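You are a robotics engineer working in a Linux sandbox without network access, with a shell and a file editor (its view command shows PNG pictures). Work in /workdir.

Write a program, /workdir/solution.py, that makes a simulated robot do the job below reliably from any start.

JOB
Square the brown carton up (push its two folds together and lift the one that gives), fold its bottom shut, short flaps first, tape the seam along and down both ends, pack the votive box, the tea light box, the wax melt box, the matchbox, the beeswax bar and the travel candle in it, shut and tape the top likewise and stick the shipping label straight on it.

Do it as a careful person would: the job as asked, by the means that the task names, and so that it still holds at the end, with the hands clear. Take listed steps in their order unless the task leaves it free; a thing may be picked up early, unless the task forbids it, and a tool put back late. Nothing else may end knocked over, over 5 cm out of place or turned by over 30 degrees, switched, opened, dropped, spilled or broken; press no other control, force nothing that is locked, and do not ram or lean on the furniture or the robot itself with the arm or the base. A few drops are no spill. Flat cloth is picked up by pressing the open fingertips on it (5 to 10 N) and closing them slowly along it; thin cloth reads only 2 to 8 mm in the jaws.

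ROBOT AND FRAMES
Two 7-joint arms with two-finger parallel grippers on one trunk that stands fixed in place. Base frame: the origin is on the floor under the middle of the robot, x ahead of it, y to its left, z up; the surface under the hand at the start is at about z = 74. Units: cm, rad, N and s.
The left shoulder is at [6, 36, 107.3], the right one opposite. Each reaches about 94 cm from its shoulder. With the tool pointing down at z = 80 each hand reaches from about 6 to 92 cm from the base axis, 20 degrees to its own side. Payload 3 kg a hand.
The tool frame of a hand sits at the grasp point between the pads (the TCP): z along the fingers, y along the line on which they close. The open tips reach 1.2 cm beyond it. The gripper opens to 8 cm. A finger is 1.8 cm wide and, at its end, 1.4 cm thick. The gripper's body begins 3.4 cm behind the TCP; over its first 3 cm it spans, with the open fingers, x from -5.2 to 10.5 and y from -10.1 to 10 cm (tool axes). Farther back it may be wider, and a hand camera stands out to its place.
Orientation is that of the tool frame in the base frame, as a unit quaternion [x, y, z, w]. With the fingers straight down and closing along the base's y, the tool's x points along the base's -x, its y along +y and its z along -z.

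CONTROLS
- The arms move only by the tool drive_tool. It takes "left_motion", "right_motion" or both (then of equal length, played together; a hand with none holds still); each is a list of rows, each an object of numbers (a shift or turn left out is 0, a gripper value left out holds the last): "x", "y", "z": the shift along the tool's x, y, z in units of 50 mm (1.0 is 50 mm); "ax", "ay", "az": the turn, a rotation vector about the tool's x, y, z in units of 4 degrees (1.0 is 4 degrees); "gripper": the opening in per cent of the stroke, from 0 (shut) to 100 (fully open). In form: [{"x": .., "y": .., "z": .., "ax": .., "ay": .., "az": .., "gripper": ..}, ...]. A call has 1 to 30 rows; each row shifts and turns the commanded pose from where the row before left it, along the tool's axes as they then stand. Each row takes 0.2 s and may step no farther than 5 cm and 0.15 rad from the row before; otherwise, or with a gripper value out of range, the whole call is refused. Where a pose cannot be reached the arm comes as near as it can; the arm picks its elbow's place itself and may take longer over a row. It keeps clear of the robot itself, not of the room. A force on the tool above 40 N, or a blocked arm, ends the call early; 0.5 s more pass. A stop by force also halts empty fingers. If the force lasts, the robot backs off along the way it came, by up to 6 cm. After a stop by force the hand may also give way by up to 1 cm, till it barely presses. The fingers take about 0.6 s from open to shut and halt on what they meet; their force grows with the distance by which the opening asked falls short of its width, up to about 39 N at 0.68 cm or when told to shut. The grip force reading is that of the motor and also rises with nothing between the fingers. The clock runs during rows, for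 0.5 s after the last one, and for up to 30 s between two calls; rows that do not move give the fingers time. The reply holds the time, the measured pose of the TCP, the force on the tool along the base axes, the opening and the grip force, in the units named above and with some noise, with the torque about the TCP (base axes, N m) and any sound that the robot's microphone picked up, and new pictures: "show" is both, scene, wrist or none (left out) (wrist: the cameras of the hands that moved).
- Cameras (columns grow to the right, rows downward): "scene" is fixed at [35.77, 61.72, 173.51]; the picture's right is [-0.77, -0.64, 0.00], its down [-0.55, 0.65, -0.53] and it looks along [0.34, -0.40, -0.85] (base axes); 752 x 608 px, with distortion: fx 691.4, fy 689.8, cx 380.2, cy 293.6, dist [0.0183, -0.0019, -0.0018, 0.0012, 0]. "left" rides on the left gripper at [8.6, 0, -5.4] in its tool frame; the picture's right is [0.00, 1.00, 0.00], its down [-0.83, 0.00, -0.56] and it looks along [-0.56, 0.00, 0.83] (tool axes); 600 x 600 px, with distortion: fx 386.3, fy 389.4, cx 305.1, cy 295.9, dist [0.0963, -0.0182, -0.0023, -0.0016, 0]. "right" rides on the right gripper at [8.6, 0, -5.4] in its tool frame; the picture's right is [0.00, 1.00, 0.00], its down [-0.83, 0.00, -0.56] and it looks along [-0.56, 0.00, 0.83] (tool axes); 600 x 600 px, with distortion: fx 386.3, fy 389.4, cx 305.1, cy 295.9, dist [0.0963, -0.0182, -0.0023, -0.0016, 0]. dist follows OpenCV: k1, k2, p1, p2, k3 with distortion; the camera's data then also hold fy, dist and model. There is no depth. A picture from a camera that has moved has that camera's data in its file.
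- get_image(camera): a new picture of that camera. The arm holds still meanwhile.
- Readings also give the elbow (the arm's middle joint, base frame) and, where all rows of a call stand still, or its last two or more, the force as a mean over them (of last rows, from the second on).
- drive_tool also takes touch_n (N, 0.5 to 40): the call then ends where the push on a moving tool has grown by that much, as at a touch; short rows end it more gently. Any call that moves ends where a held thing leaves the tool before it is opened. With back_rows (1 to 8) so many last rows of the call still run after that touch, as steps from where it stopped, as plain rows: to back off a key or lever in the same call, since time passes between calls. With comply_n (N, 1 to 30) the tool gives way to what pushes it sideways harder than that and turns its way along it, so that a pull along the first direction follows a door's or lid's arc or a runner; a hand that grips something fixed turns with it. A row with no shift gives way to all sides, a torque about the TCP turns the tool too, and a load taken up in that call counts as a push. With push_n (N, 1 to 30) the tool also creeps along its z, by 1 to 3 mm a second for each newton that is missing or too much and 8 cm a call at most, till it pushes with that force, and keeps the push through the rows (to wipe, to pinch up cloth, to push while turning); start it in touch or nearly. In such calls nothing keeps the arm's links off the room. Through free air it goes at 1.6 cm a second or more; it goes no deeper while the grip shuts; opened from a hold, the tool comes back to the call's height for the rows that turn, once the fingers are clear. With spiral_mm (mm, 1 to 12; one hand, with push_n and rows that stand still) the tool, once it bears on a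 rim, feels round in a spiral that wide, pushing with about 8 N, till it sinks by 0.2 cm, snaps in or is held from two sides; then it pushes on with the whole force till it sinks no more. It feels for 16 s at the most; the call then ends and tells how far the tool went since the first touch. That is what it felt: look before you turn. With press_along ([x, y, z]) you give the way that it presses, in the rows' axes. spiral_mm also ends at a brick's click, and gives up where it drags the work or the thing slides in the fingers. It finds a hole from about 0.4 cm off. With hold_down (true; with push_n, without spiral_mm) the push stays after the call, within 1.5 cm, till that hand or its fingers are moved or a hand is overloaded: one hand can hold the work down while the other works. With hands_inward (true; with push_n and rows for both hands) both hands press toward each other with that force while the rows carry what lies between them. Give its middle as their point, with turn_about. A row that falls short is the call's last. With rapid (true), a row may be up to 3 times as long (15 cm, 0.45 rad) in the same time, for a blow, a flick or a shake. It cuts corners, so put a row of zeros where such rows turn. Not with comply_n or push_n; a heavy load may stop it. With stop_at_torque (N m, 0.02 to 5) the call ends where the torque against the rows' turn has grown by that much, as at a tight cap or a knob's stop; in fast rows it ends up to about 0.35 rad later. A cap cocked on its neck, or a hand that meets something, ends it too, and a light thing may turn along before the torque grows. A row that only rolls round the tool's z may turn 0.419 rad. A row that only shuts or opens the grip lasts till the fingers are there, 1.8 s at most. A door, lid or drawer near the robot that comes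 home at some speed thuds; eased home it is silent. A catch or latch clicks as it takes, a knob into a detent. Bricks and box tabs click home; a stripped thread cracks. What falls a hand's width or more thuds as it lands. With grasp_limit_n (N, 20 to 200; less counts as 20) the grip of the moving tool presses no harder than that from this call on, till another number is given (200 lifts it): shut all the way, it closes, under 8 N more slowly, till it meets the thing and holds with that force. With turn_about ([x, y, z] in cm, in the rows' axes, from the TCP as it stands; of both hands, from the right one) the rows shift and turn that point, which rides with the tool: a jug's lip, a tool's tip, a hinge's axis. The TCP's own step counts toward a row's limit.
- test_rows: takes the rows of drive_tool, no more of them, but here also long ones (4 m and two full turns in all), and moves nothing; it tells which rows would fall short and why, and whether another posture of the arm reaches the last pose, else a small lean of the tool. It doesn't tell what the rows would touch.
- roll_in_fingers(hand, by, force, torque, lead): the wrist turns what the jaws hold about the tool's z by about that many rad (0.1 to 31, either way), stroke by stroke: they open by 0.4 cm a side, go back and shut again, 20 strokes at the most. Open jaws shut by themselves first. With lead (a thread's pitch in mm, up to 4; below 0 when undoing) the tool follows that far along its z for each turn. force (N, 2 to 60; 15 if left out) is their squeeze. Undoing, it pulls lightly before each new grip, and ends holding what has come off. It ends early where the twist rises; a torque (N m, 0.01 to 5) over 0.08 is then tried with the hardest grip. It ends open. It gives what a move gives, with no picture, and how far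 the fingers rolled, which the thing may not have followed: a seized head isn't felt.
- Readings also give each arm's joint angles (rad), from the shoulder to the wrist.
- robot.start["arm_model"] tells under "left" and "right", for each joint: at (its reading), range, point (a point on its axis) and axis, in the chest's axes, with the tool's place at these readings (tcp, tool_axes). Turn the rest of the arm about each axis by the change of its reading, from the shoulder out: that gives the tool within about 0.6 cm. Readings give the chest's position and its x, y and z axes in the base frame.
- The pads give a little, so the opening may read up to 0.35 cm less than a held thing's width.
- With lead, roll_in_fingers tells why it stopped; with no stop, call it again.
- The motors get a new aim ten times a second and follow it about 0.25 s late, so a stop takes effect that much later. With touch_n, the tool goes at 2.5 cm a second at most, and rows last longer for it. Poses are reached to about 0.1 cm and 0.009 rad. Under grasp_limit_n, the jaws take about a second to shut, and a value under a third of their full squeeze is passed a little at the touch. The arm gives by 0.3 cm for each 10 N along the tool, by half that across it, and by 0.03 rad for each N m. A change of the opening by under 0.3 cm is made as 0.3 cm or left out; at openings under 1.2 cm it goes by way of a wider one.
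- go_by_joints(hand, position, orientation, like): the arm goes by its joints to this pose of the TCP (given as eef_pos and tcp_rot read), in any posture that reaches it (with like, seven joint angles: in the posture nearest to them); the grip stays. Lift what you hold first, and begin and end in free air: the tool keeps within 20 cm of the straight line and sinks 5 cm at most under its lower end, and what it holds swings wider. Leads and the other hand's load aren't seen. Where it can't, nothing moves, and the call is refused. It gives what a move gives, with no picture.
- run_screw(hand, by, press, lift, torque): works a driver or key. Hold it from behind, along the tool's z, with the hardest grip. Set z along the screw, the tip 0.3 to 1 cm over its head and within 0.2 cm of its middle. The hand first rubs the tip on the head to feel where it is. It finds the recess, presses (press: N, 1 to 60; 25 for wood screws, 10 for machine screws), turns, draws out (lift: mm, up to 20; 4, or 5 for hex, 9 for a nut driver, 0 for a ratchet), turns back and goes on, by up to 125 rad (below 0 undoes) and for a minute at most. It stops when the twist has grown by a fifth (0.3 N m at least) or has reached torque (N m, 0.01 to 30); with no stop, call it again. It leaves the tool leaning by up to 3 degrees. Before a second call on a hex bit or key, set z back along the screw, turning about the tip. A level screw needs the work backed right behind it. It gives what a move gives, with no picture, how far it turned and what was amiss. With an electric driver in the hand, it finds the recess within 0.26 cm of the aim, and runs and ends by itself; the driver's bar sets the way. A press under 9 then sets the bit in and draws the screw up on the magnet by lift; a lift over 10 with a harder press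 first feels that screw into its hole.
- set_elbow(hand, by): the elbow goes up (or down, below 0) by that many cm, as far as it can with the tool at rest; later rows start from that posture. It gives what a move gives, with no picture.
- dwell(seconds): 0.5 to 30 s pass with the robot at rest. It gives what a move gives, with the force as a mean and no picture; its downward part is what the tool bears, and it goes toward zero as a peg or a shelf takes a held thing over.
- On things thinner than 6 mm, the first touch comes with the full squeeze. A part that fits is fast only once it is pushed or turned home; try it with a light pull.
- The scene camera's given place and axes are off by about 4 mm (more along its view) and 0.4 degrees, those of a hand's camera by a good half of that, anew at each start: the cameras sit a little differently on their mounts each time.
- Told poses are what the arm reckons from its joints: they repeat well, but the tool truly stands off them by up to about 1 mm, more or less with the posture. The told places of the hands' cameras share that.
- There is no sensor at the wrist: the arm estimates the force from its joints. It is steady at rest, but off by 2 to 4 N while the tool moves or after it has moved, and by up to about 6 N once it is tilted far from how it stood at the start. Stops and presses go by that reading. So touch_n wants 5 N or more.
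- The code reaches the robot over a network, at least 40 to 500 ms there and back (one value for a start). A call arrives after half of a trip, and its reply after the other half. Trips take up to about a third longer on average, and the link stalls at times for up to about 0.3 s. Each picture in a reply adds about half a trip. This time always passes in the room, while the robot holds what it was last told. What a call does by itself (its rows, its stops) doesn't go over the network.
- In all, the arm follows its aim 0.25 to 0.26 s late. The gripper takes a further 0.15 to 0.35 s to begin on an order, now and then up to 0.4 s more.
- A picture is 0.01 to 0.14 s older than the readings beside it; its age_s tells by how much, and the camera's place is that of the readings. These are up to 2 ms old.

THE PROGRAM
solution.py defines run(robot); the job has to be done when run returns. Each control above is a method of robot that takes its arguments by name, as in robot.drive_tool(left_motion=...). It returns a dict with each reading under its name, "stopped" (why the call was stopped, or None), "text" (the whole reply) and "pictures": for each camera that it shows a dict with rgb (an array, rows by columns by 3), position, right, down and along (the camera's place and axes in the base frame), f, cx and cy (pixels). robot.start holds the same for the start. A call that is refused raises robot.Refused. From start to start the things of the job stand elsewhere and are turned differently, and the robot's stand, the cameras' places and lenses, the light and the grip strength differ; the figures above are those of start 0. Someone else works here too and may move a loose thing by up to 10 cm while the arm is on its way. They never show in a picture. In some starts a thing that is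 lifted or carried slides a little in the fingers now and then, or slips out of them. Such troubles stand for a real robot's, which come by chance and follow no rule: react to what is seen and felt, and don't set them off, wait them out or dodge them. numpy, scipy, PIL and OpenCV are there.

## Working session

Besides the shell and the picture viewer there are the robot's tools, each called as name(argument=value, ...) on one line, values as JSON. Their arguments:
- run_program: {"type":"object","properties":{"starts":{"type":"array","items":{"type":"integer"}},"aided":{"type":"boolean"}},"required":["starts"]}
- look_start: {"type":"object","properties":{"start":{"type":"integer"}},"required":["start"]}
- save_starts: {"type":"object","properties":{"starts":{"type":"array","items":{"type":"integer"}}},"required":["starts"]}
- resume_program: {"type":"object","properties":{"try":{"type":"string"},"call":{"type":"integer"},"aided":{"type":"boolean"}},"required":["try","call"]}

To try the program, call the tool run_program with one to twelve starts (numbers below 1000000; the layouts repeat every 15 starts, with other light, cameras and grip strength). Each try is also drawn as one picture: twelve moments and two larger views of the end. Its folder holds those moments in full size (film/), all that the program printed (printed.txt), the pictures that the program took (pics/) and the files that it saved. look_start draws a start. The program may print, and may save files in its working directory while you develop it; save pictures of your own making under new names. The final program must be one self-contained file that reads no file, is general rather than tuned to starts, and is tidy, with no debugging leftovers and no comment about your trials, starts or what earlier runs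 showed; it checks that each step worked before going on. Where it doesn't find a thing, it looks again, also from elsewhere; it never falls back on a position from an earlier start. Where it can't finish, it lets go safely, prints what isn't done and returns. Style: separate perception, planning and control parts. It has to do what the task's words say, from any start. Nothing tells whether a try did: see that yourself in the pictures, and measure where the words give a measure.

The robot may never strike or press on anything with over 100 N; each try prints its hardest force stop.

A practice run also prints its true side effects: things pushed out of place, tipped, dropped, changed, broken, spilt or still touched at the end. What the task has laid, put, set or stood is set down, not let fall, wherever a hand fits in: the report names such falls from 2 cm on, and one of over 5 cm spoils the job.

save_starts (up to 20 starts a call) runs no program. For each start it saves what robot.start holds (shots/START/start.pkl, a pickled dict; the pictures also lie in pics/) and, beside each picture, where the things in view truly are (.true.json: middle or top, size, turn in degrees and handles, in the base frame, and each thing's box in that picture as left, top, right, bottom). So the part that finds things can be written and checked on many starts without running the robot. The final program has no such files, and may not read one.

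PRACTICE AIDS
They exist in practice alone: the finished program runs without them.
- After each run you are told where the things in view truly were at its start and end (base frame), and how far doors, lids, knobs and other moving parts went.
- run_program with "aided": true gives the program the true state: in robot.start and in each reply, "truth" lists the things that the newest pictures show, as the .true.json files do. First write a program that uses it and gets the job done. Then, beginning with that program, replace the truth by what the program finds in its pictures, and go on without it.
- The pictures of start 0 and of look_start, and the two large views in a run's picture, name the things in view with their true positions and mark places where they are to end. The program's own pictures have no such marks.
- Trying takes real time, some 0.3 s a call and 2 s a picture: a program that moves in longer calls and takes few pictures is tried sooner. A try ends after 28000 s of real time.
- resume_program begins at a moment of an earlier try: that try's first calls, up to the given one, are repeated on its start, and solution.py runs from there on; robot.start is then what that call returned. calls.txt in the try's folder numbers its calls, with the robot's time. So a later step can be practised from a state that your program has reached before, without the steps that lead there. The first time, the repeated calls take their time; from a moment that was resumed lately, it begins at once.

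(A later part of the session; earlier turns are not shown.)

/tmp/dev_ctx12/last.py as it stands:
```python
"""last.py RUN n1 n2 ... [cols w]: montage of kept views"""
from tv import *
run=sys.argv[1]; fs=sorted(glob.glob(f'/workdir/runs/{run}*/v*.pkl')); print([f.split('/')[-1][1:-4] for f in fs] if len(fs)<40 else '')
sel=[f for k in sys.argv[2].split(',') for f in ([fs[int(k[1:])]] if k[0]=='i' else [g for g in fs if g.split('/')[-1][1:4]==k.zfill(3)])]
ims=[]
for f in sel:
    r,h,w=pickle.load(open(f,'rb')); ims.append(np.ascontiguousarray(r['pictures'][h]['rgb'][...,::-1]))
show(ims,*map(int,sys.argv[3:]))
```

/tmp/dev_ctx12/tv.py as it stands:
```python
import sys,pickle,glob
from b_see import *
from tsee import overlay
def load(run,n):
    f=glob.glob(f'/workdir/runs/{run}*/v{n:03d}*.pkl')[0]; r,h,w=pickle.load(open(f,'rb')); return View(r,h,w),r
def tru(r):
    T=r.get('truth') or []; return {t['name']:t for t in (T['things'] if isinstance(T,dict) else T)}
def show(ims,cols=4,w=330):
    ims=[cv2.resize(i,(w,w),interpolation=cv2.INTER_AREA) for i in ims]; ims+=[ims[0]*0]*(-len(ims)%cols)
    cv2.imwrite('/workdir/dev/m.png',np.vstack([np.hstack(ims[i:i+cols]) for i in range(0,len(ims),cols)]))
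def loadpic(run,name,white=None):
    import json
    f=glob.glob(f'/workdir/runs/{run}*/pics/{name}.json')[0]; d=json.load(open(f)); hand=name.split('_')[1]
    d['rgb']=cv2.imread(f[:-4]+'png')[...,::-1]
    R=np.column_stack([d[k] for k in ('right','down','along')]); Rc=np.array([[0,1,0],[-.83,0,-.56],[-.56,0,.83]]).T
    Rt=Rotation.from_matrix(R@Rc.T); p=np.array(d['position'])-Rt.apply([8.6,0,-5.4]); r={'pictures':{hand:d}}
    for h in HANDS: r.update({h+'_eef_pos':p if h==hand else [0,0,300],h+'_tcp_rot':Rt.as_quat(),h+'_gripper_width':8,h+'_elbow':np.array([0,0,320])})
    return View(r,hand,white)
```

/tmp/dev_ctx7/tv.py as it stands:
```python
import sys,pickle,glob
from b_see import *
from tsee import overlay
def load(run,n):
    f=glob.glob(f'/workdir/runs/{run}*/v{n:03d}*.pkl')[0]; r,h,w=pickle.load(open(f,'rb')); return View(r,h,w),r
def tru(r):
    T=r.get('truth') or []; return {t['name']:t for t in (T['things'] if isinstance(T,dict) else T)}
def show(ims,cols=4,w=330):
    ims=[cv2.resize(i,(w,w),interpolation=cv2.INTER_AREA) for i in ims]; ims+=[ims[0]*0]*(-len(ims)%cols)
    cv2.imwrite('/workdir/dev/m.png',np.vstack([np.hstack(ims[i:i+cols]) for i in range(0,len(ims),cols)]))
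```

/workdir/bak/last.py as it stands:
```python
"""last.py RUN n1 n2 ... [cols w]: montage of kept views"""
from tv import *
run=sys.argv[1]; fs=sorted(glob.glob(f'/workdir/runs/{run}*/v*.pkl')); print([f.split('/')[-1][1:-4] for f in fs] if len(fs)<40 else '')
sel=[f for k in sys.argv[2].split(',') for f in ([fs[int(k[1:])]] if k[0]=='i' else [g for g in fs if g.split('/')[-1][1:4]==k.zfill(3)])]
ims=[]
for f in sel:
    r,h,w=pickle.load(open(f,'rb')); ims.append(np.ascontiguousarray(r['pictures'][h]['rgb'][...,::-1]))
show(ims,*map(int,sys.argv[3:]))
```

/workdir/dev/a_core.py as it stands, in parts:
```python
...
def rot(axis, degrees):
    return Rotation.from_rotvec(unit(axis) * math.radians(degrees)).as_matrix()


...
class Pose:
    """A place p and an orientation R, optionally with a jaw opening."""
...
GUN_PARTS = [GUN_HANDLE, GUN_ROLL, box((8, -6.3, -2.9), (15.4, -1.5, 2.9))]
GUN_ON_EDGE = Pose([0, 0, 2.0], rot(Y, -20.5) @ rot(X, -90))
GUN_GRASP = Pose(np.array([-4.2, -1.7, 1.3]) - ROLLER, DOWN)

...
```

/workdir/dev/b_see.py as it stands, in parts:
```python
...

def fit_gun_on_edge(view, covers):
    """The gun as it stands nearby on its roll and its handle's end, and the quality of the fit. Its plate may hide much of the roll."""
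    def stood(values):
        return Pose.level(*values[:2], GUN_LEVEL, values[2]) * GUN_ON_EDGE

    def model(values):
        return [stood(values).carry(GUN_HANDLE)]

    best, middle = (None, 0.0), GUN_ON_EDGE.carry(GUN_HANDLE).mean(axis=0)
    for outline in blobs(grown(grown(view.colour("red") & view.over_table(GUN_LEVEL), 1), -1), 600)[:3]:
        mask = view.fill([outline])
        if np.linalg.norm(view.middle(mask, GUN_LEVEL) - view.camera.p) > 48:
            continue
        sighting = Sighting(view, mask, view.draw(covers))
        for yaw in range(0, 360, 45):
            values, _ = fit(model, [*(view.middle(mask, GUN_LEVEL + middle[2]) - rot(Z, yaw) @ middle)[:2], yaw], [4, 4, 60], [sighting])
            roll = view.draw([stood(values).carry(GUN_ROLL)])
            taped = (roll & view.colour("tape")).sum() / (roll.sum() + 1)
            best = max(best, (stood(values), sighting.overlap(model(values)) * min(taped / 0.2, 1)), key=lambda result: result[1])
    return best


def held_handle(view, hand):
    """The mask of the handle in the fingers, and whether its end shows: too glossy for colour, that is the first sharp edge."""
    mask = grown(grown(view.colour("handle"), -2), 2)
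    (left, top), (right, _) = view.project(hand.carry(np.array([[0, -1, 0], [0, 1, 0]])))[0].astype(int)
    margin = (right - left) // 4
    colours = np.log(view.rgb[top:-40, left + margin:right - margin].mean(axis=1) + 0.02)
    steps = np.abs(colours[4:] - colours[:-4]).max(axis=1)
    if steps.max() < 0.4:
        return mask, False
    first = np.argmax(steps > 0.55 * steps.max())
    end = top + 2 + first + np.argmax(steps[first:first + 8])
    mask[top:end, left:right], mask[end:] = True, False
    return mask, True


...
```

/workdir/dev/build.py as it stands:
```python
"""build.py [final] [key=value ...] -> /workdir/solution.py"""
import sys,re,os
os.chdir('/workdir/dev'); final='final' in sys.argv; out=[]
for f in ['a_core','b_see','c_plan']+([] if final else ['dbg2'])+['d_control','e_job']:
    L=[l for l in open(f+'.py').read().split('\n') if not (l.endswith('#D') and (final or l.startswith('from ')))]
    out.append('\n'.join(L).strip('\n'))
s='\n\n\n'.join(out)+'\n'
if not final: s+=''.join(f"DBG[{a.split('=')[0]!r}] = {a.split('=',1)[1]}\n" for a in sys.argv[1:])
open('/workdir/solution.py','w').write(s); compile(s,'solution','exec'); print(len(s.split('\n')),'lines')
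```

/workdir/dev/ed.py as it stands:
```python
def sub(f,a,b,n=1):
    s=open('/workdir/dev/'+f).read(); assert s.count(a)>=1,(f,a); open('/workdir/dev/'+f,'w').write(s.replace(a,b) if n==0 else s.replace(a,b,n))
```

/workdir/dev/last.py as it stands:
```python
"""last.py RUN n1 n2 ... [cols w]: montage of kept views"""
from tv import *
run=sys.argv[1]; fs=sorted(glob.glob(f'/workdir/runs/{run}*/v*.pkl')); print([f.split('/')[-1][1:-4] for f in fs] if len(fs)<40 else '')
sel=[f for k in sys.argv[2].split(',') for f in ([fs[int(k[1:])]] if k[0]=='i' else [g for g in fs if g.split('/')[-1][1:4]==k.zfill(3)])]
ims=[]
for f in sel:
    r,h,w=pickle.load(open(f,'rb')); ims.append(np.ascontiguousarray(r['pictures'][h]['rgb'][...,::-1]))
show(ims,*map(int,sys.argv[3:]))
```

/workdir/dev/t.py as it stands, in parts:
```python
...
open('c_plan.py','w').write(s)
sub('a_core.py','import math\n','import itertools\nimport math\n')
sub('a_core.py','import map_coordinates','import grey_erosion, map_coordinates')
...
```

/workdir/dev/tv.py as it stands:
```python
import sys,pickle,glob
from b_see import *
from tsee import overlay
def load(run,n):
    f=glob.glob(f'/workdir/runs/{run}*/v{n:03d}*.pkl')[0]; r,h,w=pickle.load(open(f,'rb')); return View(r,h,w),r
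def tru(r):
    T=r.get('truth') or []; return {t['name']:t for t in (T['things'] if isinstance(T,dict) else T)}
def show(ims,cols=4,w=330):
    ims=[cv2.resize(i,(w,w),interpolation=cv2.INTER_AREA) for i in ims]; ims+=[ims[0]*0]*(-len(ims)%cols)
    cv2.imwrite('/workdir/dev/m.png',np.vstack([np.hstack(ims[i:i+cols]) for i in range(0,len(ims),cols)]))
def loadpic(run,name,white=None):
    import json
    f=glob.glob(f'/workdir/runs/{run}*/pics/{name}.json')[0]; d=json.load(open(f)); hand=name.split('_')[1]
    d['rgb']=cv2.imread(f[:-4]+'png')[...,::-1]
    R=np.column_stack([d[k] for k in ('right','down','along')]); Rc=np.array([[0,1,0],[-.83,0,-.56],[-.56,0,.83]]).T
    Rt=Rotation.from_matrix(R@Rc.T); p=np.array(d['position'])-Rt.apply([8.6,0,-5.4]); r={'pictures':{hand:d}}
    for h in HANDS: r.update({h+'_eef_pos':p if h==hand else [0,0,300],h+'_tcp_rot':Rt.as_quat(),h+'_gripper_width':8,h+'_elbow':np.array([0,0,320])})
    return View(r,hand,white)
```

```bash
cd /workdir/dev; ./rp last.py 109_start106 192,194 2 560
```

```text
(no output)
```

View /workdir/dev/m.png

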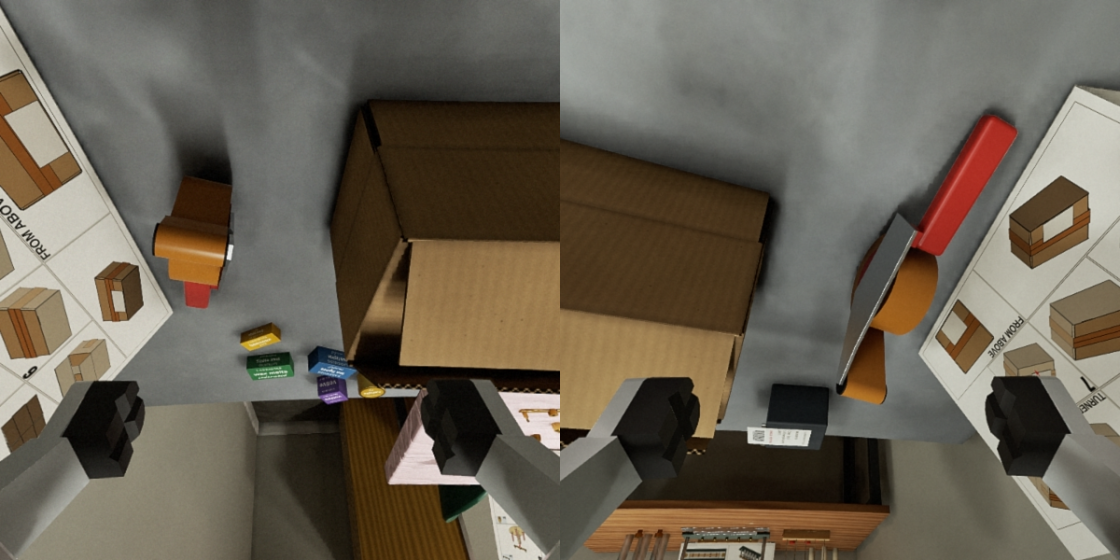

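```bash
cd /workdir/dev; cp ../bak/r110/[a-e]_*.py . ; cat > p_.py <<'EOF'
import re
from ed import sub
s = open("b_see.py").read()
a, b = s.index("def fit_gun_on_edge"), s.index("def held_handle")
open("b_see.py", "w").write(s[:a] + s[b:])
sub("a_core.py", "GUN_ON_EDGE = Pose([0, 0, 2.0], rot(Y, -20.5) @ rot(X, -90))\n", "")
EOF
./rp p_.py; python build.py; timeout 500 ./rp mock.py 3 2>&1 | tail -8; python build.py final; python unused.py; grep -c "#D" ../solution.py
```

```text
2503 lines
The carton is packed, taped and labelled.
567 calls 1096 s
2376 lines
def run
undefined set()
longest 161 13 False False
0
```

```bash
cd /workdir; cp solution.py bak/final_111.py
```

```text
(no output)
```

run_program(starts=[107,108,109,110,111,112,113,114,115,116,117,118], aided=false)

```text
start 107: the program ran to its end; ended at 1092 s after 595 calls; force stops 0; side effects: none; picture: runs/111_start107/film.png
truly, at the start (base frame, cm): brown carton middle [68.4, 16.9, 74.2], turned -76.0 degrees; votive box middle [72.4, 55.6, 76.1], turned 105.0 degrees; brown carton inside top [64.1, 15.8, 82.3], turned -76.0 degrees; tea light box middle [83.7, 33.5, 75.7], turned 95.0 degrees; wax melt box middle [77.0, 46.0, 75.4], turned -102.0 degrees; matchbox middle [86.3, 49.3, 74.9], turned -145.0 degrees; beeswax bar middle [73.1, 35.5, 75.1], turned -20.0 degrees; travel candle middle [59.3, 40.7, 75.8], turned -84.0 degrees; shipping label middle [76.7, -35.9, 81.5], turned -87.0 degrees; brown carton back bottom flap middle [63.4, -0.8, 75.1], turned to 0.0 degrees (shut 90.0, open 0.0); brown carton right bottom flap middle [64.5, -3.7, 74.5], turned to -0.0 degrees (shut 90.0, open 0.0); brown carton front bottom flap middle [59.5, 14.7, 74.2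], turned to 0.0 degrees (shut 90.0, open 0.0); brown carton back wall middle [72.2, 1.4, 75.1], turned to 178.0 degrees (shut 90.0, open 0.0); brown carton left bottom flap middle [59.2, 17.7, 74.8], turned to 0.0 degrees (shut 90.0, open 0.0); red tape gun middle [74.2, -17.2, 76.9], turned 14.0 degrees; brown carton left wall middle [67.7, 19.8, 74.8], turned to 2.0 degrees (shut 90.0, open 0.0)
truly, at the end (base frame, cm): brown carton middle [61.5, 17.2, 79.2], turned -1.0 degrees; shipping label middle [60.8, 5.5, 84.5], turned -90.0 degrees; brown carton left top flap middle [54.4, 9.2, 83.9], turned to 90.0 degrees (shut 90.0, open 0.0); brown carton front top flap middle [61.4, 13.1, 84.3], turned to 90.3 degrees (shut 90.0, open 0.0); brown carton left wall middle [50.3, 9.2, 79.2], turned to 88.8 degrees (shut 90.0, open 0.0); brown carton back top flap middle [61.6, 4.9, 84.3], turned to 90.1 degrees (shut 90.0, open 0.0); brown carton right top flap middle [68.6, 8.8, 83.9], turned to 90.0 degrees (shut 90.0, open 0.0); brown carton front bottom flap middle [61.4, 13.1, 74.2], turned to 90.0 degrees (shut 90.0, open 0.0); brown carton back wall middle [61.5, 0.8, 79.2], turned to 91.2 degrees (shut 90.0, open 0.0); brown carton right wall middle [72.7, 8.8, 79.2], turned to 88.8 degrees (shut 90.0, open 0.0); brown carton back bottom flap middle [61.6, 4.9, 74.2], turned to 90.0 degrees (shut 90.0, open 0.0)
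truly, parts that move: brown carton back bottom flap turns from 90 (shut) to 0 (open) degrees: 0 at the start, -2.5 to 90.3 on the way, 90 at the end; brown carton right bottom flap turns from 90 (shut) to 0 (open) degrees: -0 at the start, -0 to 121.1 on the way, 89.8 at the end; brown carton front bottom flap turns from 90 (shut) to 0 (open) degrees: 0 at the start, -1.5 to 90.3 on the way, 90 at the end; brown carton back wall turns from 90 (shut) to 0 (open) degrees: 178 at the start, 45 to 178 on the way, 91.2 at the end; brown carton left bottom flap turns from 90 (shut) to 0 (open) degrees: 0 at the start, 0 to 119.5 on the way, 89.7 at the end; brown carton left wall turns from 90 (shut) to 0 (open) degrees: 2 at the start, 2 to 109.2 on the way, 88.8 at the end; brown carton left top flap turns from 90 (shut) to 0 (open) degrees: 0 at the start, 0 to 118.3 on the way, 90 at the end; brown carton front top flap turns from 90 (shut) to 0 (open) degrees: 0 at the start, -91.3 to 90.3 on the way, 90.3 at the end
Trying again: the fingers did not close on the beeswax bar
The carton is packed, taped and labelled.

start 108: the program ran to its end; ended at 1253 s after 602 calls; force stops 0; side effects: none; picture: runs/111_start108/film.png
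truly, at the start (base frame, cm): brown carton middle [71.1, 8.8, 74.2], turned -81.0 degrees; votive box middle [60.5, 31.1, 76.1], turned 55.0 degrees; brown carton inside top [66.7, 8.1, 82.3], turned -81.0 degrees; tea light box middle [79.3, 29.5, 75.7], turned -174.0 degrees; wax melt box middle [82.7, 50.9, 75.4], turned -12.0 degrees; matchbox middle [78.5, 40.7, 74.9], turned 83.0 degrees; beeswax bar middle [89.4, 19.3, 75.1], turned -179.0 degrees; travel candle middle [63.3, 45.2, 75.8], turned -115.0 degrees; shipping label middle [72.3, -44.7, 81.5], turned -94.0 degrees; brown carton left bottom flap middle [62.0, 10.4, 74.8], turned to 0.0 degrees (shut 90.0, open 0.0); brown carton left wall middle [70.6, 11.8, 74.8], turned to 2.0 degrees (shut 90.0, open 0.0); brown carton front bottom flap middle [62.1, 7.3, 74.2], turned to 0.0 degrees (shut 90.0, open 0.0); brown carton back bottom flap middle [64.7, -8.4, 75.1], turned to 0.0 degrees (shut 90.0, open 0.0); brown carton right bottom flap middle [65.6, -11.4, 74.5], turned to -0.0 degrees (shut 90.0, open 0.0); brown carton left top flap middle [79.3, 13.2, 74.8], turned to 0.0 degrees (shut 90.0, open 0.0); brown carton front top flap middle [80.1, 10.3, 74.2], turned to 0.0 degrees (shut 90.0, open 0.0)
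truly, at the end (base frame, cm): brown carton middle [63.3, 16.0, 79.2], turned -1.0 degrees; shipping label middle [63.5, 4.5, 84.5], turned -91.0 degrees; brown carton left top flap middle [56.3, 8.1, 83.9], turned to 90.0 degrees (shut 90.0, open 0.0); brown carton front top flap middle [63.2, 12.0, 84.3], turned to 90.3 degrees (shut 90.0, open 0.0); brown carton left wall middle [52.3, 8.0, 79.2], turned to 87.7 degrees (shut 90.0, open 0.0); brown carton back top flap middle [63.7, 3.7, 84.3], turned to 90.1 degrees (shut 90.0, open 0.0); brown carton right top flap middle [70.6, 7.6, 83.9], turned to 90.0 degrees (shut 90.0, open 0.0); brown carton front bottom flap middle [63.2, 12.0, 74.2], turned to 90.0 degrees (shut 90.0, open 0.0); brown carton back wall middle [63.6, -0.3, 79.2], turned to 92.3 degrees (shut 90.0, open 0.0); brown carton right wall middle [74.6, 7.7, 79.2], turned to 87.7 degrees (shut 90.0, open 0.0); brown carton back bottom flap middle [63.7, 3.7, 74.2], turned to 90.0 degrees (shut 90.0, open 0.0)
truly, parts that move: brown carton left bottom flap turns from 90 (shut) to 0 (open) degrees: 0 at the start, 0 to 119.3 on the way, 89.7 at the end; brown carton left wall turns from 90 (shut) to 0 (open) degrees: 2 at the start, 2 to 110.2 on the way, 87.7 at the end; brown carton front bottom flap turns from 90 (shut) to 0 (open) degrees: 0 at the start, -1.5 to 90.3 on the way, 90 at the end; brown carton back bottom flap turns from 90 (shut) to 0 (open) degrees: 0 at the start, -2.7 to 90.3 on the way, 90 at the end; brown carton right bottom flap turns from 90 (shut) to 0 (open) degrees: -0 at the start, -0 to 122.1 on the way, 89.7 at the end; brown carton left top flap turns from 90 (shut) to 0 (open) degrees: 0 at the start, 0 to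 117.9 on the way, 90 at the end; brown carton front top flap turns from 90 (shut) to 0 (open) degrees: 0 at the start, -91 to 90.3 on the way, 90.3 at the end; brown carton back top flap turns from 90 (shut) to 0 (open) degrees: 0 at the start, -90.5 to 90.3 on the way, 90.1 at the end
Trying again: the fingers did not close on the wax melt box
The carton is packed, taped and labelled.

start 109: the program ran to its end; ended at 1084 s after 597 calls; force stops 0; side effects: none; picture: runs/111_start109/film.png
truly, at the start (base frame, cm): brown carton middle [72.3, 7.5, 74.2], turned -97.0 degrees; votive box middle [82.1, 49.9, 76.1], turned 56.0 degrees; brown carton inside top [67.9, 8.1, 82.3], turned -97.0 degrees; tea light box middle [70.1, 39.2, 75.7], turned -96.0 degrees; wax melt box middle [70.7, 26.1, 75.4], turned -119.0 degrees; matchbox middle [92.1, 23.2, 74.9], turned 19.0 degrees; beeswax bar middle [81.2, 24.3, 75.1], turned -156.0 degrees; travel candle middle [61.5, 46.6, 75.8], turned 169.0 degrees; shipping label middle [80.3, -47.3, 81.5], turned -97.0 degrees; brown carton back wall middle [70.3, -8.4, 75.1], turned to 178.0 degrees (shut 90.0, open 0.0); brown carton back bottom flap middle [61.2, -7.2, 75.1], turned to 0.0 degrees (shut 90.0, open 0.0); brown carton back top flap middle [79.4, -9.5, 75.1], turned to 0.0 degrees (shut 90.0, open 0.0); red tape gun middle [74.2, -29.4, 76.9], turned -1.0 degrees; brown carton left bottom flap middle [64.0, 11.6, 74.8], turned to 0.0 degrees (shut 90.0, open 0.0); brown carton front bottom flap middle [63.3, 8.7, 74.2], turned to 0.0 degrees (shut 90.0, open 0.0); brown carton left wall middle [72.7, 10.5, 74.8], turned to 2.0 degrees (shut 90.0, open 0.0)
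truly, at the end (base frame, cm): brown carton middle [62.6, 15.6, 79.2], turned -1.0 degrees; shipping label middle [62.7, 4.5, 84.5], turned -90.0 degrees; brown carton left top flap middle [55.7, 7.6, 83.9], turned to 90.0 degrees (shut 90.0, open 0.0); brown carton front top flap middle [62.5, 11.5, 84.3], turned to 90.3 degrees (shut 90.0, open 0.0); brown carton left wall middle [51.6, 7.5, 79.2], turned to 87.7 degrees (shut 90.0, open 0.0); brown carton back top flap middle [63.1, 3.3, 84.3], turned to 90.1 degrees (shut 90.0, open 0.0); brown carton right top flap middle [69.9, 7.2, 83.9], turned to 90.0 degrees (shut 90.0, open 0.0); brown carton front bottom flap middle [62.5, 11.5, 74.2], turned to 90.0 degrees (shut 90.0, open 0.0); brown carton back wall middle [63.0, -0.8, 79.2], turned to 92.3 degrees (shut 90.0, open 0.0); brown carton right wall middle [74.0, 7.3, 79.2], turned to 87.7 degrees (shut 90.0, open 0.0); brown carton back bottom flap middle [63.1, 3.3, 74.2], turned to 90.0 degrees (shut 90.0, open 0.0)
truly, parts that move: brown carton back wall turns from 90 (shut) to 0 (open) degrees: 178 at the start, 45 to 178 on the way, 92.3 at the end; brown carton back bottom flap turns from 90 (shut) to 0 (open) degrees: 0 at the start, -2.6 to 90.3 on the way, 90 at the end; brown carton back top flap turns from 90 (shut) to 0 (open) degrees: 0 at the start, -90.5 to 90.3 on the way, 90.1 at the end; brown carton left bottom flap turns from 90 (shut) to 0 (open) degrees: 0 at the start, 0 to 122.2 on the way, 89.7 at the end; brown carton front bottom flap turns from 90 (shut) to 0 (open) degrees: 0 at the start, -1.5 to 90.3 on the way, 90 at the end; brown carton left wall turns from 90 (shut) to 0 (open) degrees: 2 at the start, 2 to 109.4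 on the way, 87.7 at the end; brown carton left top flap turns from 90 (shut) to 0 (open) degrees: 0 at the start, 0 to 119.4 on the way, 90 at the end; brown carton right wall turns from 90 (shut) to 0 (open) degrees: 2 at the start, 2 to 135 on the way, 87.7 at the end
Trying again: the label has stayed on the finger
The carton is packed, taped and labelled.

start 110: the program ran to its end; ended at 1055 s after 557 calls; force stops 0; side effects: none; picture: runs/111_start110/film.png
truly, at the start (base frame, cm): brown carton middle [73.0, 18.0, 74.2], turned -90.0 degrees; votive box middle [61.6, 35.3, 76.1], turned 82.0 degrees; brown carton inside top [68.5, 18.0, 82.3], turned -90.0 degrees; tea light box middle [67.4, 52.5, 75.7], turned 165.0 degrees; wax melt box middle [83.0, 57.3, 75.4], turned -156.0 degrees; matchbox middle [76.6, 33.6, 74.9], turned -75.0 degrees; beeswax bar middle [91.4, 19.4, 75.1], turned -45.0 degrees; travel candle middle [56.2, 49.1, 75.8], turned -73.0 degrees; shipping label middle [77.5, -34.0, 81.5], turned -90.0 degrees; brown carton back bottom flap middle [63.9, 2.0, 75.1], turned to 0.0 degrees (shut 90.0, open 0.0); brown carton right bottom flap middle [64.3, -1.0, 74.5], turned to -0.0 degrees (shut 90.0, open 0.0); brown carton left bottom flap middle [64.3, 21.0, 74.8], turned to 0.0 degrees (shut 90.0, open 0.0); brown carton front bottom flap middle [63.9, 18.0, 74.2], turned to 0.0 degrees (shut 90.0, open 0.0); brown carton back wall middle [73.0, 2.0, 75.1], turned to 178.0 degrees (shut 90.0, open 0.0); brown carton left wall middle [73.0, 21.0, 74.8], turned to 2.0 degrees (shut 90.0, open 0.0); red tape gun middle [73.9, -19.1, 76.9], turned 10.0 degrees
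truly, at the end (base frame, cm): brown carton middle [62.6, 15.0, 79.2], turned -2.0 degrees; shipping label middle [62.2, 3.3, 84.5], turned -92.0 degrees; brown carton left top flap middle [55.4, 7.2, 83.9], turned to 89.9 degrees (shut 90.0, open 0.0); brown carton front top flap middle [62.5, 10.9, 84.3], turned to 90.2 degrees (shut 90.0, open 0.0); brown carton left wall middle [51.3, 7.2, 79.2], turned to 88.4 degrees (shut 90.0, open 0.0); brown carton back top flap middle [62.6, 2.7, 84.3], turned to 90.1 degrees (shut 90.0, open 0.0); brown carton right top flap middle [69.6, 6.4, 83.9], turned to 89.9 degrees (shut 90.0, open 0.0); brown carton front bottom flap middle [62.5, 10.9, 74.2], turned to 90.0 degrees (shut 90.0, open 0.0); brown carton back wall middle [62.4, -1.4, 79.2], turned to 91.6 degrees (shut 90.0, open 0.0); brown carton right wall middle [73.7, 6.3, 79.2], turned to 88.4 degrees (shut 90.0, open 0.0); brown carton back bottom flap middle [62.6, 2.7, 74.2], turned to 90.0 degrees (shut 90.0, open 0.0)
truly, parts that move: brown carton back bottom flap turns from 90 (shut) to 0 (open) degrees: 0 at the start, -2.6 to 90.3 on the way, 90 at the end; brown carton right bottom flap turns from 90 (shut) to 0 (open) degrees: -0 at the start, -0 to 119.9 on the way, 89.8 at the end; brown carton left bottom flap turns from 90 (shut) to 0 (open) degrees: 0 at the start, 0 to 120.1 on the way, 89.7 at the end; brown carton front bottom flap turns from 90 (shut) to 0 (open) degrees: 0 at the start, -1.5 to 90.3 on the way, 90 at the end; brown carton back wall turns from 90 (shut) to 0 (open) degrees: 178 at the start, 45 to 178 on the way, 91.6 at the end; brown carton left wall turns from 90 (shut) to 0 (open) degrees: 2 at the start, 2 to 109.1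 on the way, 88.4 at the end; brown carton right wall turns from 90 (shut) to 0 (open) degrees: 2 at the start, 2 to 135 on the way, 88.4 at the end; brown carton left top flap turns from 90 (shut) to 0 (open) degrees: 0 at the start, 0 to 119.1 on the way, 89.9 at the end
The carton is packed, taped and labelled.

start 111: the program ran to its end; ended at 1277 s after 644 calls; force stops 1, the hardest at 40 N; side effects: none; picture: runs/111_start111/film.png
truly, at the start (base frame, cm): brown carton middle [63.2, 25.2, 74.2], turned -86.0 degrees; votive box middle [80.9, 41.4, 76.1], turned 28.0 degrees; brown carton inside top [58.8, 24.9, 82.3], turned -86.0 degrees; tea light box middle [86.2, 70.2, 75.7], turned 38.0 degrees; wax melt box middle [65.0, 47.3, 75.4], turned 169.0 degrees; matchbox middle [90.2, 32.1, 74.9], turned 159.0 degrees; beeswax bar middle [88.4, 47.3, 75.1], turned 69.0 degrees; travel candle middle [60.8, 61.8, 75.8], turned -158.0 degrees; shipping label middle [90.8, -24.8, 81.5], turned -96.0 degrees; brown carton back bottom flap middle [55.1, 8.7, 75.1], turned to 0.0 degrees (shut 90.0, open 0.0); brown carton back wall middle [64.2, 9.3, 75.1], turned to 178.0 degrees (shut 90.0, open 0.0); brown carton left bottom flap middle [54.3, 27.7, 74.8], turned to 0.0 degrees (shut 90.0, open 0.0); brown carton front bottom flap middle [54.1, 24.6, 74.2], turned to 0.0 degrees (shut 90.0, open 0.0); brown carton back top flap middle [73.4, 9.9, 75.1], turned to 0.0 degrees (shut 90.0, open 0.0); brown carton left wall middle [63.0, 28.2, 74.8], turned to 2.0 degrees (shut 90.0, open 0.0); red tape gun middle [72.1, -7.9, 76.9], turned 12.0 degrees
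truly, at the end (base frame, cm): brown carton middle [60.2, 19.6, 79.2], turned -1.0 degrees; shipping label middle [60.4, 8.0, 84.5], turned -91.0 degrees; brown carton left top flap middle [53.3, 11.7, 83.9], turned to 90.0 degrees (shut 90.0, open 0.0); brown carton front top flap middle [60.2, 15.6, 84.3], turned to 90.3 degrees (shut 90.0, open 0.0); brown carton left wall middle [49.3, 11.6, 79.2], turned to 87.8 degrees (shut 90.0, open 0.0); brown carton back top flap middle [60.7, 7.3, 84.3], turned to 90.1 degrees (shut 90.0, open 0.0); brown carton right top flap middle [67.6, 11.2, 83.9], turned to 90.0 degrees (shut 90.0, open 0.0); brown carton front bottom flap middle [60.2, 15.6, 74.2], turned to 90.0 degrees (shut 90.0, open 0.0); brown carton back wall middle [60.6, 3.3, 79.2], turned to 92.2 degrees (shut 90.0, open 0.0); brown carton right wall middle [71.6, 11.3, 79.2], turned to 87.8 degrees (shut 90.0, open 0.0)
truly, parts that move: brown carton back bottom flap turns from 90 (shut) to 0 (open) degrees: 0 at the start, -2.8 to 90.3 on the way, 90 at the end; brown carton back wall turns from 90 (shut) to 0 (open) degrees: 178 at the start, 45 to 178 on the way, 92.2 at the end; brown carton left bottom flap turns from 90 (shut) to 0 (open) degrees: 0 at the start, 0 to 122.6 on the way, 89.7 at the end; brown carton front bottom flap turns from 90 (shut) to 0 (open) degrees: 0 at the start, -1.5 to 90.3 on the way, 90 at the end; brown carton back top flap turns from 90 (shut) to 0 (open) degrees: 0 at the start, -90.4 to 90.3 on the way, 90.1 at the end; brown carton left wall turns from 90 (shut) to 0 (open) degrees: 2 at the start, 2 to 109 on the way, 87.8 at the end; brown carton left top flap turns from 90 (shut) to 0 (open) degrees: 0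 at the start, 0 to 117.9 on the way, 90 at the end; brown carton front top flap turns from 90 (shut) to 0 (open) degrees: 0 at the start, -90.3 to 90.3 on the way, 90.3 at the end
Trying again: stopped in row 2 (left hand): the force on the tool passed its limit at 40 N (the readings are from after the stop); the commanded pose is now the measured one
The carton is packed, taped and labelled.

start 112: the program ran to its end; ended at 1177 s after 586 calls; force stops 0; side effects: none; picture: runs/111_start112/film.png
truly, at the start (base frame, cm): brown carton middle [68.2, 5.9, 74.2], turned -83.0 degrees; votive box middle [71.0, 35.7, 76.1], turned -68.0 degrees; tea light box middle [63.8, 48.0, 75.7], turned 78.0 degrees; wax melt box middle [67.8, 24.4, 75.4], turned 171.0 degrees; matchbox middle [57.9, 35.2, 74.9], turned 123.0 degrees; beeswax bar middle [85.5, 29.7, 75.1], turned -145.0 degrees; travel candle middle [86.0, 17.8, 75.8], turned 178.0 degrees; shipping label middle [77.3, -46.3, 81.5], turned -115.0 degrees; brown carton back bottom flap middle [61.0, -11.0, 75.1], turned to 0.0 degrees (shut 90.0, open 0.0); brown carton back wall middle [70.0, -10.0, 75.1], turned to 178.0 degrees (shut 90.0, open 0.0); red tape gun middle [73.4, -29.6, 76.9], turned 4.0 degrees; brown carton back top flap middle [79.1, -8.9, 75.1], turned to 0.0 degrees (shut 90.0, open 0.0); brown carton front bottom flap middle [59.1, 4.8, 74.2], turned to 0.0 degrees (shut 90.0, open 0.0); brown carton left bottom flap middle [59.2, 7.9, 74.8], turned to 0.0 degrees (shut 90.0, open 0.0); brown carton left wall middle [67.9, 8.9, 74.8], turned to 2.0 degrees (shut 90.0, open 0.0); brown carton front top flap middle [77.3, 6.9, 74.2], turned to 0.0 degrees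 (shut 90.0, open 0.0)
truly, at the end (base frame, cm): brown carton middle [62.3, 15.8, 79.2], turned -2.0 degrees; shipping label middle [61.7, 4.1, 84.5], turned -93.0 degrees; brown carton left top flap middle [55.1, 8.0, 83.9], turned to 90.0 degrees (shut 90.0, open 0.0); brown carton front top flap middle [62.2, 11.7, 84.3], turned to 90.3 degrees (shut 90.0, open 0.0); brown carton left wall middle [51.0, 8.1, 79.2], turned to 88.6 degrees (shut 90.0, open 0.0); brown carton back top flap middle [62.2, 3.5, 84.3], turned to 90.1 degrees (shut 90.0, open 0.0); brown carton right top flap middle [69.3, 7.2, 83.9], turned to 90.0 degrees (shut 90.0, open 0.0); brown carton front bottom flap middle [62.2, 11.7, 74.2], turned to 90.0 degrees (shut 90.0, open 0.0); brown carton back wall middle [62.0, -0.6, 79.2], turned to 91.4 degrees (shut 90.0, open 0.0); brown carton right wall middle [73.4, 7.1, 79.2], turned to 88.6 degrees (shut 90.0, open 0.0); brown carton back bottom flap middle [62.2, 3.5, 74.2], turned to 90.0 degrees (shut 90.0, open 0.0)
truly, parts that move: brown carton back bottom flap turns from 90 (shut) to 0 (open) degrees: 0 at the start, -3.1 to 90.3 on the way, 90 at the end; brown carton back wall turns from 90 (shut) to 0 (open) degrees: 178 at the start, 45 to 178 on the way, 91.4 at the end; brown carton back top flap turns from 90 (shut) to 0 (open) degrees: 0 at the start, -90.7 to 90.3 on the way, 90.1 at the end; brown carton front bottom flap turns from 90 (shut) to 0 (open) degrees: 0 at the start, -1.5 to 90.3 on the way, 90 at the end; brown carton left bottom flap turns from 90 (shut) to 0 (open) degrees: 0 at the start, 0 to 123 on the way, 89.7 at the end; brown carton left wall turns from 90 (shut) to 0 (open) degrees: 2 at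 the start, 2 to 110.6 on the way, 88.6 at the end; brown carton front top flap turns from 90 (shut) to 0 (open) degrees: 0 at the start, -90.9 to 90.3 on the way, 90.3 at the end; brown carton right bottom flap turns from 90 (shut) to 0 (open) degrees: -0 at the start, -0 to 122.1 on the way, 89.8 at the end
The carton is packed, taped and labelled.

start 113: the program ran to its end; ended at 1244 s after 589 calls; force stops 0; side effects: none; picture: runs/111_start113/film.png
truly, at the start (base frame, cm): brown carton middle [70.7, 8.7, 74.2], turned -88.0 degrees; votive box middle [75.4, 28.2, 76.1], turned 56.0 degrees; brown carton inside top [66.3, 8.6, 82.3], turned -88.0 degrees; tea light box middle [67.2, 37.4, 75.7], turned 21.0 degrees; wax melt box middle [88.6, 38.7, 75.4], turned 131.0 degrees; matchbox middle [83.6, 28.1, 74.9], turned 73.0 degrees; beeswax bar middle [89.6, 13.2, 75.1], turned -154.0 degrees; travel candle middle [61.5, 50.0, 75.8], turned -156.0 degrees; shipping label middle [76.7, -46.4, 81.5], turned -79.0 degrees; brown carton back bottom flap middle [62.1, -7.5, 75.1], turned to 0.0 degrees (shut 90.0, open 0.0); brown carton right bottom flap middle [62.5, -10.5, 74.5], turned to -0.0 degrees (shut 90.0, open 0.0); brown carton back wall middle [71.2, -7.3, 75.1], turned to 178.0 degrees (shut 90.0, open 0.0); brown carton right wall middle [71.3, -10.3, 74.5], turned to 2.0 degrees (shut 90.0, open 0.0); brown carton right top flap middle [80.0, -10.0, 74.5], turned to -0.0 degrees (shut 90.0, open 0.0); brown carton back top flap middle [80.3, -7.0, 75.1], turned to 0.0 degrees (shut 90.0, open 0.0); brown carton front bottom flap middle [61.6, 8.5, 74.2], turned to 0.0 degrees (shut 90.0, open 0.0)
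truly, at the end (base frame, cm): brown carton middle [62.0, 15.9, 79.2], turned -3.0 degrees; shipping label middle [61.3, 3.8, 84.5], turned -93.0 degrees; brown carton left top flap middle [54.8, 8.2, 83.9], turned to 90.0 degrees (shut 90.0, open 0.0); brown carton front top flap middle [61.8, 11.8, 84.3], turned to 90.3 degrees (shut 90.0, open 0.0); brown carton left wall middle [50.8, 8.2, 79.2], turned to 87.7 degrees (shut 90.0, open 0.0); brown carton back top flap middle [62.1, 3.6, 84.3], turned to 90.1 degrees (shut 90.0, open 0.0); brown carton right top flap middle [69.0, 7.2, 83.9], turned to 90.0 degrees (shut 90.0, open 0.0); brown carton front bottom flap middle [61.8, 11.8, 74.2], turned to 90.0 degrees (shut 90.0, open 0.0); brown carton back wall middle [61.9, -0.5, 79.2], turned to 92.3 degrees (shut 90.0, open 0.0); brown carton right wall middle [73.1, 7.2, 79.2], turned to 87.7 degrees (shut 90.0, open 0.0); brown carton back bottom flap middle [62.1, 3.6, 74.2], turned to 90.0 degrees (shut 90.0, open 0.0)
truly, parts that move: brown carton back bottom flap turns from 90 (shut) to 0 (open) degrees: 0 at the start, -2.6 to 90.3 on the way, 90 at the end; brown carton right bottom flap turns from 90 (shut) to 0 (open) degrees: -0 at the start, -0 to 122.1 on the way, 89.7 at the end; brown carton back wall turns from 90 (shut) to 0 (open) degrees: 178 at the start, 45 to 178 on the way, 92.3 at the end; brown carton right wall turns from 90 (shut) to 0 (open) degrees: 2 at the start, 2 to 135 on the way, 87.7 at the end; brown carton right top flap turns from 90 (shut) to 0 (open) degrees: -0 at the start, -0 to 124.9 on the way, 90 at the end; brown carton back top flap turns from 90 (shut) to 0 (open) degrees: 0 at the start, -90.3 to 90.3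 on the way, 90.1 at the end; brown carton front bottom flap turns from 90 (shut) to 0 (open) degrees: 0 at the start, -1.5 to 90.3 on the way, 90 at the end; brown carton left bottom flap turns from 90 (shut) to 0 (open) degrees: 0 at the start, 0 to 119.9 on the way, 89.7 at the end
The carton is packed, taped and labelled.

start 114: the program ran to its end; ended at 1184 s after 618 calls; force stops 0; side effects: none; picture: runs/111_start114/film.png
truly, at the start (base frame, cm): brown carton middle [72.4, 9.9, 74.2], turned -88.0 degrees; votive box middle [57.7, 26.8, 76.1], turned -109.0 degrees; brown carton inside top [67.9, 9.7, 82.3], turned -88.0 degrees; tea light box middle [72.0, 38.0, 75.7], turned -92.0 degrees; wax melt box middle [80.5, 40.4, 75.4], turned -44.0 degrees; matchbox middle [91.1, 33.8, 74.9], turned 81.0 degrees; beeswax bar middle [91.1, 16.7, 75.1], turned 94.0 degrees; travel candle middle [71.1, 47.2, 75.8], turned 75.0 degrees; shipping label middle [77.5, -44.0, 81.5], turned -90.0 degrees; brown carton back bottom flap middle [63.9, -6.4, 75.1], turned to 0.0 degrees (shut 90.0, open 0.0); brown carton right bottom flap middle [64.4, -9.4, 74.5], turned to -0.0 degrees (shut 90.0, open 0.0); brown carton back wall middle [73.0, -6.1, 75.1], turned to 178.0 degrees (shut 90.0, open 0.0); brown carton right wall middle [73.1, -9.1, 74.5], turned to 2.0 degrees (shut 90.0, open 0.0); brown carton left bottom flap middle [63.6, 12.6, 74.8], turned to 0.0 degrees (shut 90.0, open 0.0); brown carton front bottom flap middle [63.3, 9.5, 74.2], turned to 0.0 degrees (shut 90.0, open 0.0); red tape gun middle [73.9, -29.1, 76.9], turned 10.0 degrees
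truly, at the end (base frame, cm): brown carton middle [62.7, 15.4, 79.2], turned -1.0 degrees; shipping label middle [62.6, 3.4, 84.5], turned -92.0 degrees; brown carton left top flap middle [55.7, 7.6, 83.9], turned to 90.0 degrees (shut 90.0, open 0.0); brown carton front top flap middle [62.6, 11.4, 84.3], turned to 90.3 degrees (shut 90.0, open 0.0); brown carton left wall middle [51.6, 7.5, 79.2], turned to 87.7 degrees (shut 90.0, open 0.0); brown carton back top flap middle [63.1, 3.1, 84.3], turned to 90.1 degrees (shut 90.0, open 0.0); brown carton right top flap middle [69.9, 7.0, 83.9], turned to 90.0 degrees (shut 90.0, open 0.0); brown carton front bottom flap middle [62.6, 11.4, 74.2], turned to 90.0 degrees (shut 90.0, open 0.0); brown carton back wall middle [63.0, -0.9, 79.2], turned to 92.3 degrees (shut 90.0, open 0.0); brown carton right wall middle [74.0, 7.0, 79.2], turned to 87.7 degrees (shut 90.0, open 0.0); brown carton back bottom flap middle [63.1, 3.1, 74.2], turned to 90.0 degrees (shut 90.0, open 0.0)
truly, parts that move: brown carton back bottom flap turns from 90 (shut) to 0 (open) degrees: 0 at the start, -3 to 90.3 on the way, 90 at the end; brown carton right bottom flap turns from 90 (shut) to 0 (open) degrees: -0 at the start, -0 to 118.9 on the way, 89.7 at the end; brown carton back wall turns from 90 (shut) to 0 (open) degrees: 178 at the start, 45 to 178 on the way, 92.3 at the end; brown carton right wall turns from 90 (shut) to 0 (open) degrees: 2 at the start, 2 to 135 on the way, 87.7 at the end; brown carton left bottom flap turns from 90 (shut) to 0 (open) degrees: 0 at the start, 0 to 118.9 on the way, 89.7 at the end; brown carton front bottom flap turns from 90 (shut) to 0 (open) degrees: 0 at the start, -1.5 to 90.3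 on the way, 90 at the end; brown carton left wall turns from 90 (shut) to 0 (open) degrees: 2 at the start, 2 to 107.3 on the way, 87.7 at the end; brown carton left top flap turns from 90 (shut) to 0 (open) degrees: 0 at the start, -0.6 to 117.1 on the way, 90 at the end
The carton is packed, taped and labelled.

start 115: the program ran to its end; ended at 1060 s after 566 calls; force stops 0; side effects: none; picture: runs/111_start115/film.png
truly, at the start (base frame, cm): brown carton middle [73.0, 18.0, 74.2], turned -90.0 degrees; votive box middle [63.5, 42.0, 76.1], turned 167.0 degrees; brown carton inside top [68.5, 18.0, 82.3], turned -90.0 degrees; tea light box middle [75.0, 38.0, 75.7], turned -59.0 degrees; wax melt box middle [88.9, 46.8, 75.4], turned -88.0 degrees; matchbox middle [90.4, 14.2, 74.9], turned -41.0 degrees; beeswax bar middle [81.7, 48.4, 75.1], turned 114.0 degrees; travel candle middle [55.8, 43.9, 75.8], turned -68.0 degrees; shipping label middle [77.5, -34.0, 81.5], turned -90.0 degrees; brown carton back bottom flap middle [63.9, 2.0, 75.1], turned to 0.0 degrees (shut 90.0, open 0.0); brown carton back wall middle [73.0, 2.0, 75.1], turned to 178.0 degrees (shut 90.0, open 0.0); red tape gun middle [73.9, -19.1, 76.9], turned 10.0 degrees; brown carton back top flap middle [82.1, 2.0, 75.1], turned to 0.0 degrees (shut 90.0, open 0.0); brown carton front bottom flap middle [63.9, 18.0, 74.2], turned to 0.0 degrees (shut 90.0, open 0.0); brown carton left bottom flap middle [64.3, 21.0, 74.8], turned to 0.0 degrees (shut 90.0, open 0.0); brown carton left wall middle [73.0, 21.0, 74.8], turned to 2.0 degrees (shut 90.0, open 0.0)
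truly, at the end (base frame, cm): brown carton middle [62.4, 16.8, 79.2], turned -2.0 degrees; shipping label middle [62.0, 5.2, 84.5], turned -92.0 degrees; brown carton left top flap middle [55.1, 8.9, 83.9], turned to 90.0 degrees (shut 90.0, open 0.0); brown carton front top flap middle [62.2, 12.7, 84.3], turned to 90.3 degrees (shut 90.0, open 0.0); brown carton left wall middle [51.1, 9.0, 79.2], turned to 88.7 degrees (shut 90.0, open 0.0); brown carton back top flap middle [62.3, 4.5, 84.3], turned to 90.1 degrees (shut 90.0, open 0.0); brown carton right top flap middle [69.4, 8.3, 83.9], turned to 90.0 degrees (shut 90.0, open 0.0); brown carton front bottom flap middle [62.2, 12.7, 74.2], turned to 90.0 degrees (shut 90.0, open 0.0); brown carton back wall middle [62.1, 0.4, 79.2], turned to 91.3 degrees (shut 90.0, open 0.0); brown carton right wall middle [73.4, 8.2, 79.2], turned to 88.7 degrees (shut 90.0, open 0.0); brown carton back bottom flap middle [62.3, 4.5, 74.2], turned to 90.0 degrees (shut 90.0, open 0.0)
truly, parts that move: brown carton back bottom flap turns from 90 (shut) to 0 (open) degrees: 0 at the start, -2.7 to 90.3 on the way, 90 at the end; brown carton back wall turns from 90 (shut) to 0 (open) degrees: 178 at the start, 45 to 178 on the way, 91.3 at the end; brown carton back top flap turns from 90 (shut) to 0 (open) degrees: 0 at the start, -90.4 to 90.3 on the way, 90.1 at the end; brown carton front bottom flap turns from 90 (shut) to 0 (open) degrees: 0 at the start, -1.5 to 90.3 on the way, 90 at the end; brown carton left bottom flap turns from 90 (shut) to 0 (open) degrees: 0 at the start, 0 to 123.3 on the way, 89.7 at the end; brown carton left wall turns from 90 (shut) to 0 (open) degrees: 2 at the start, 2 to 109.5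 on the way, 88.7 at the end; brown carton right bottom flap turns from 90 (shut) to 0 (open) degrees: -0 at the start, -0 to 118.5 on the way, 89.8 at the end; brown carton right wall turns from 90 (shut) to 0 (open) degrees: 2 at the start, 2 to 135 on the way, 88.7 at the end
The carton is packed, taped and labelled.

start 116: the program ran to its end; ended at 998 s after 536 calls; force stops 0; side effects: none; picture: runs/111_start116/film.png
truly, at the start (base frame, cm): brown carton middle [73.0, 13.0, 74.2], turned -90.0 degrees; votive box middle [64.1, 35.0, 76.1], turned 16.0 degrees; brown carton inside top [68.5, 13.0, 82.3], turned -90.0 degrees; tea light box middle [62.7, 51.4, 75.7], turned 135.0 degrees; wax melt box middle [85.7, 52.2, 75.4], turned 72.0 degrees; matchbox middle [72.9, 51.0, 74.9], turned -83.0 degrees; beeswax bar middle [76.0, 35.2, 75.1], turned -173.0 degrees; travel candle middle [84.7, 31.7, 75.8], turned 138.0 degrees; shipping label middle [77.5, -39.0, 81.5], turned -90.0 degrees; red tape gun middle [73.9, -24.1, 76.9], turned 10.0 degrees; brown carton right bottom flap middle [64.3, -6.0, 74.5], turned to -0.0 degrees (shut 90.0, open 0.0); brown carton back bottom flap middle [63.9, -3.0, 75.1], turned to 0.0 degrees (shut 90.0, open 0.0); brown carton back wall middle [73.0, -3.0, 75.1], turned to 178.0 degrees (shut 90.0, open 0.0); brown carton back top flap middle [82.1, -3.0, 75.1], turned to 0.0 degrees (shut 90.0, open 0.0); label feeder middle [80.1, -39.0, 77.7], turned -90.0 degrees; brown carton front bottom flap middle [63.9, 13.0, 74.2], turned to 0.0 degrees (shut 90.0, open 0.0)
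truly, at the end (base frame, cm): brown carton middle [63.2, 16.1, 79.2], turned -1.0 degrees; shipping label middle [63.1, 4.6, 84.6], turned -91.0 degrees; brown carton left top flap middle [56.1, 8.2, 83.9], turned to 90.0 degrees (shut 90.0, open 0.0); brown carton front top flap middle [63.1, 12.0, 84.3], turned to 90.3 degrees (shut 90.0, open 0.0); brown carton left wall middle [52.1, 8.2, 79.2], turned to 88.5 degrees (shut 90.0, open 0.0); brown carton back top flap middle [63.4, 3.8, 84.3], turned to 90.1 degrees (shut 90.0, open 0.0); brown carton right top flap middle [70.4, 7.7, 83.9], turned to 90.0 degrees (shut 90.0, open 0.0); brown carton front bottom flap middle [63.1, 12.0, 74.2], turned to 90.0 degrees (shut 90.0, open 0.0); brown carton back wall middle [63.3, -0.3, 79.2], turned to 91.5 degrees (shut 90.0, open 0.0); brown carton right wall middle [74.4, 7.7, 79.2], turned to 88.5 degrees (shut 90.0, open 0.0); brown carton back bottom flap middle [63.4, 3.8, 74.2], turned to 90.0 degrees (shut 90.0, open 0.0)
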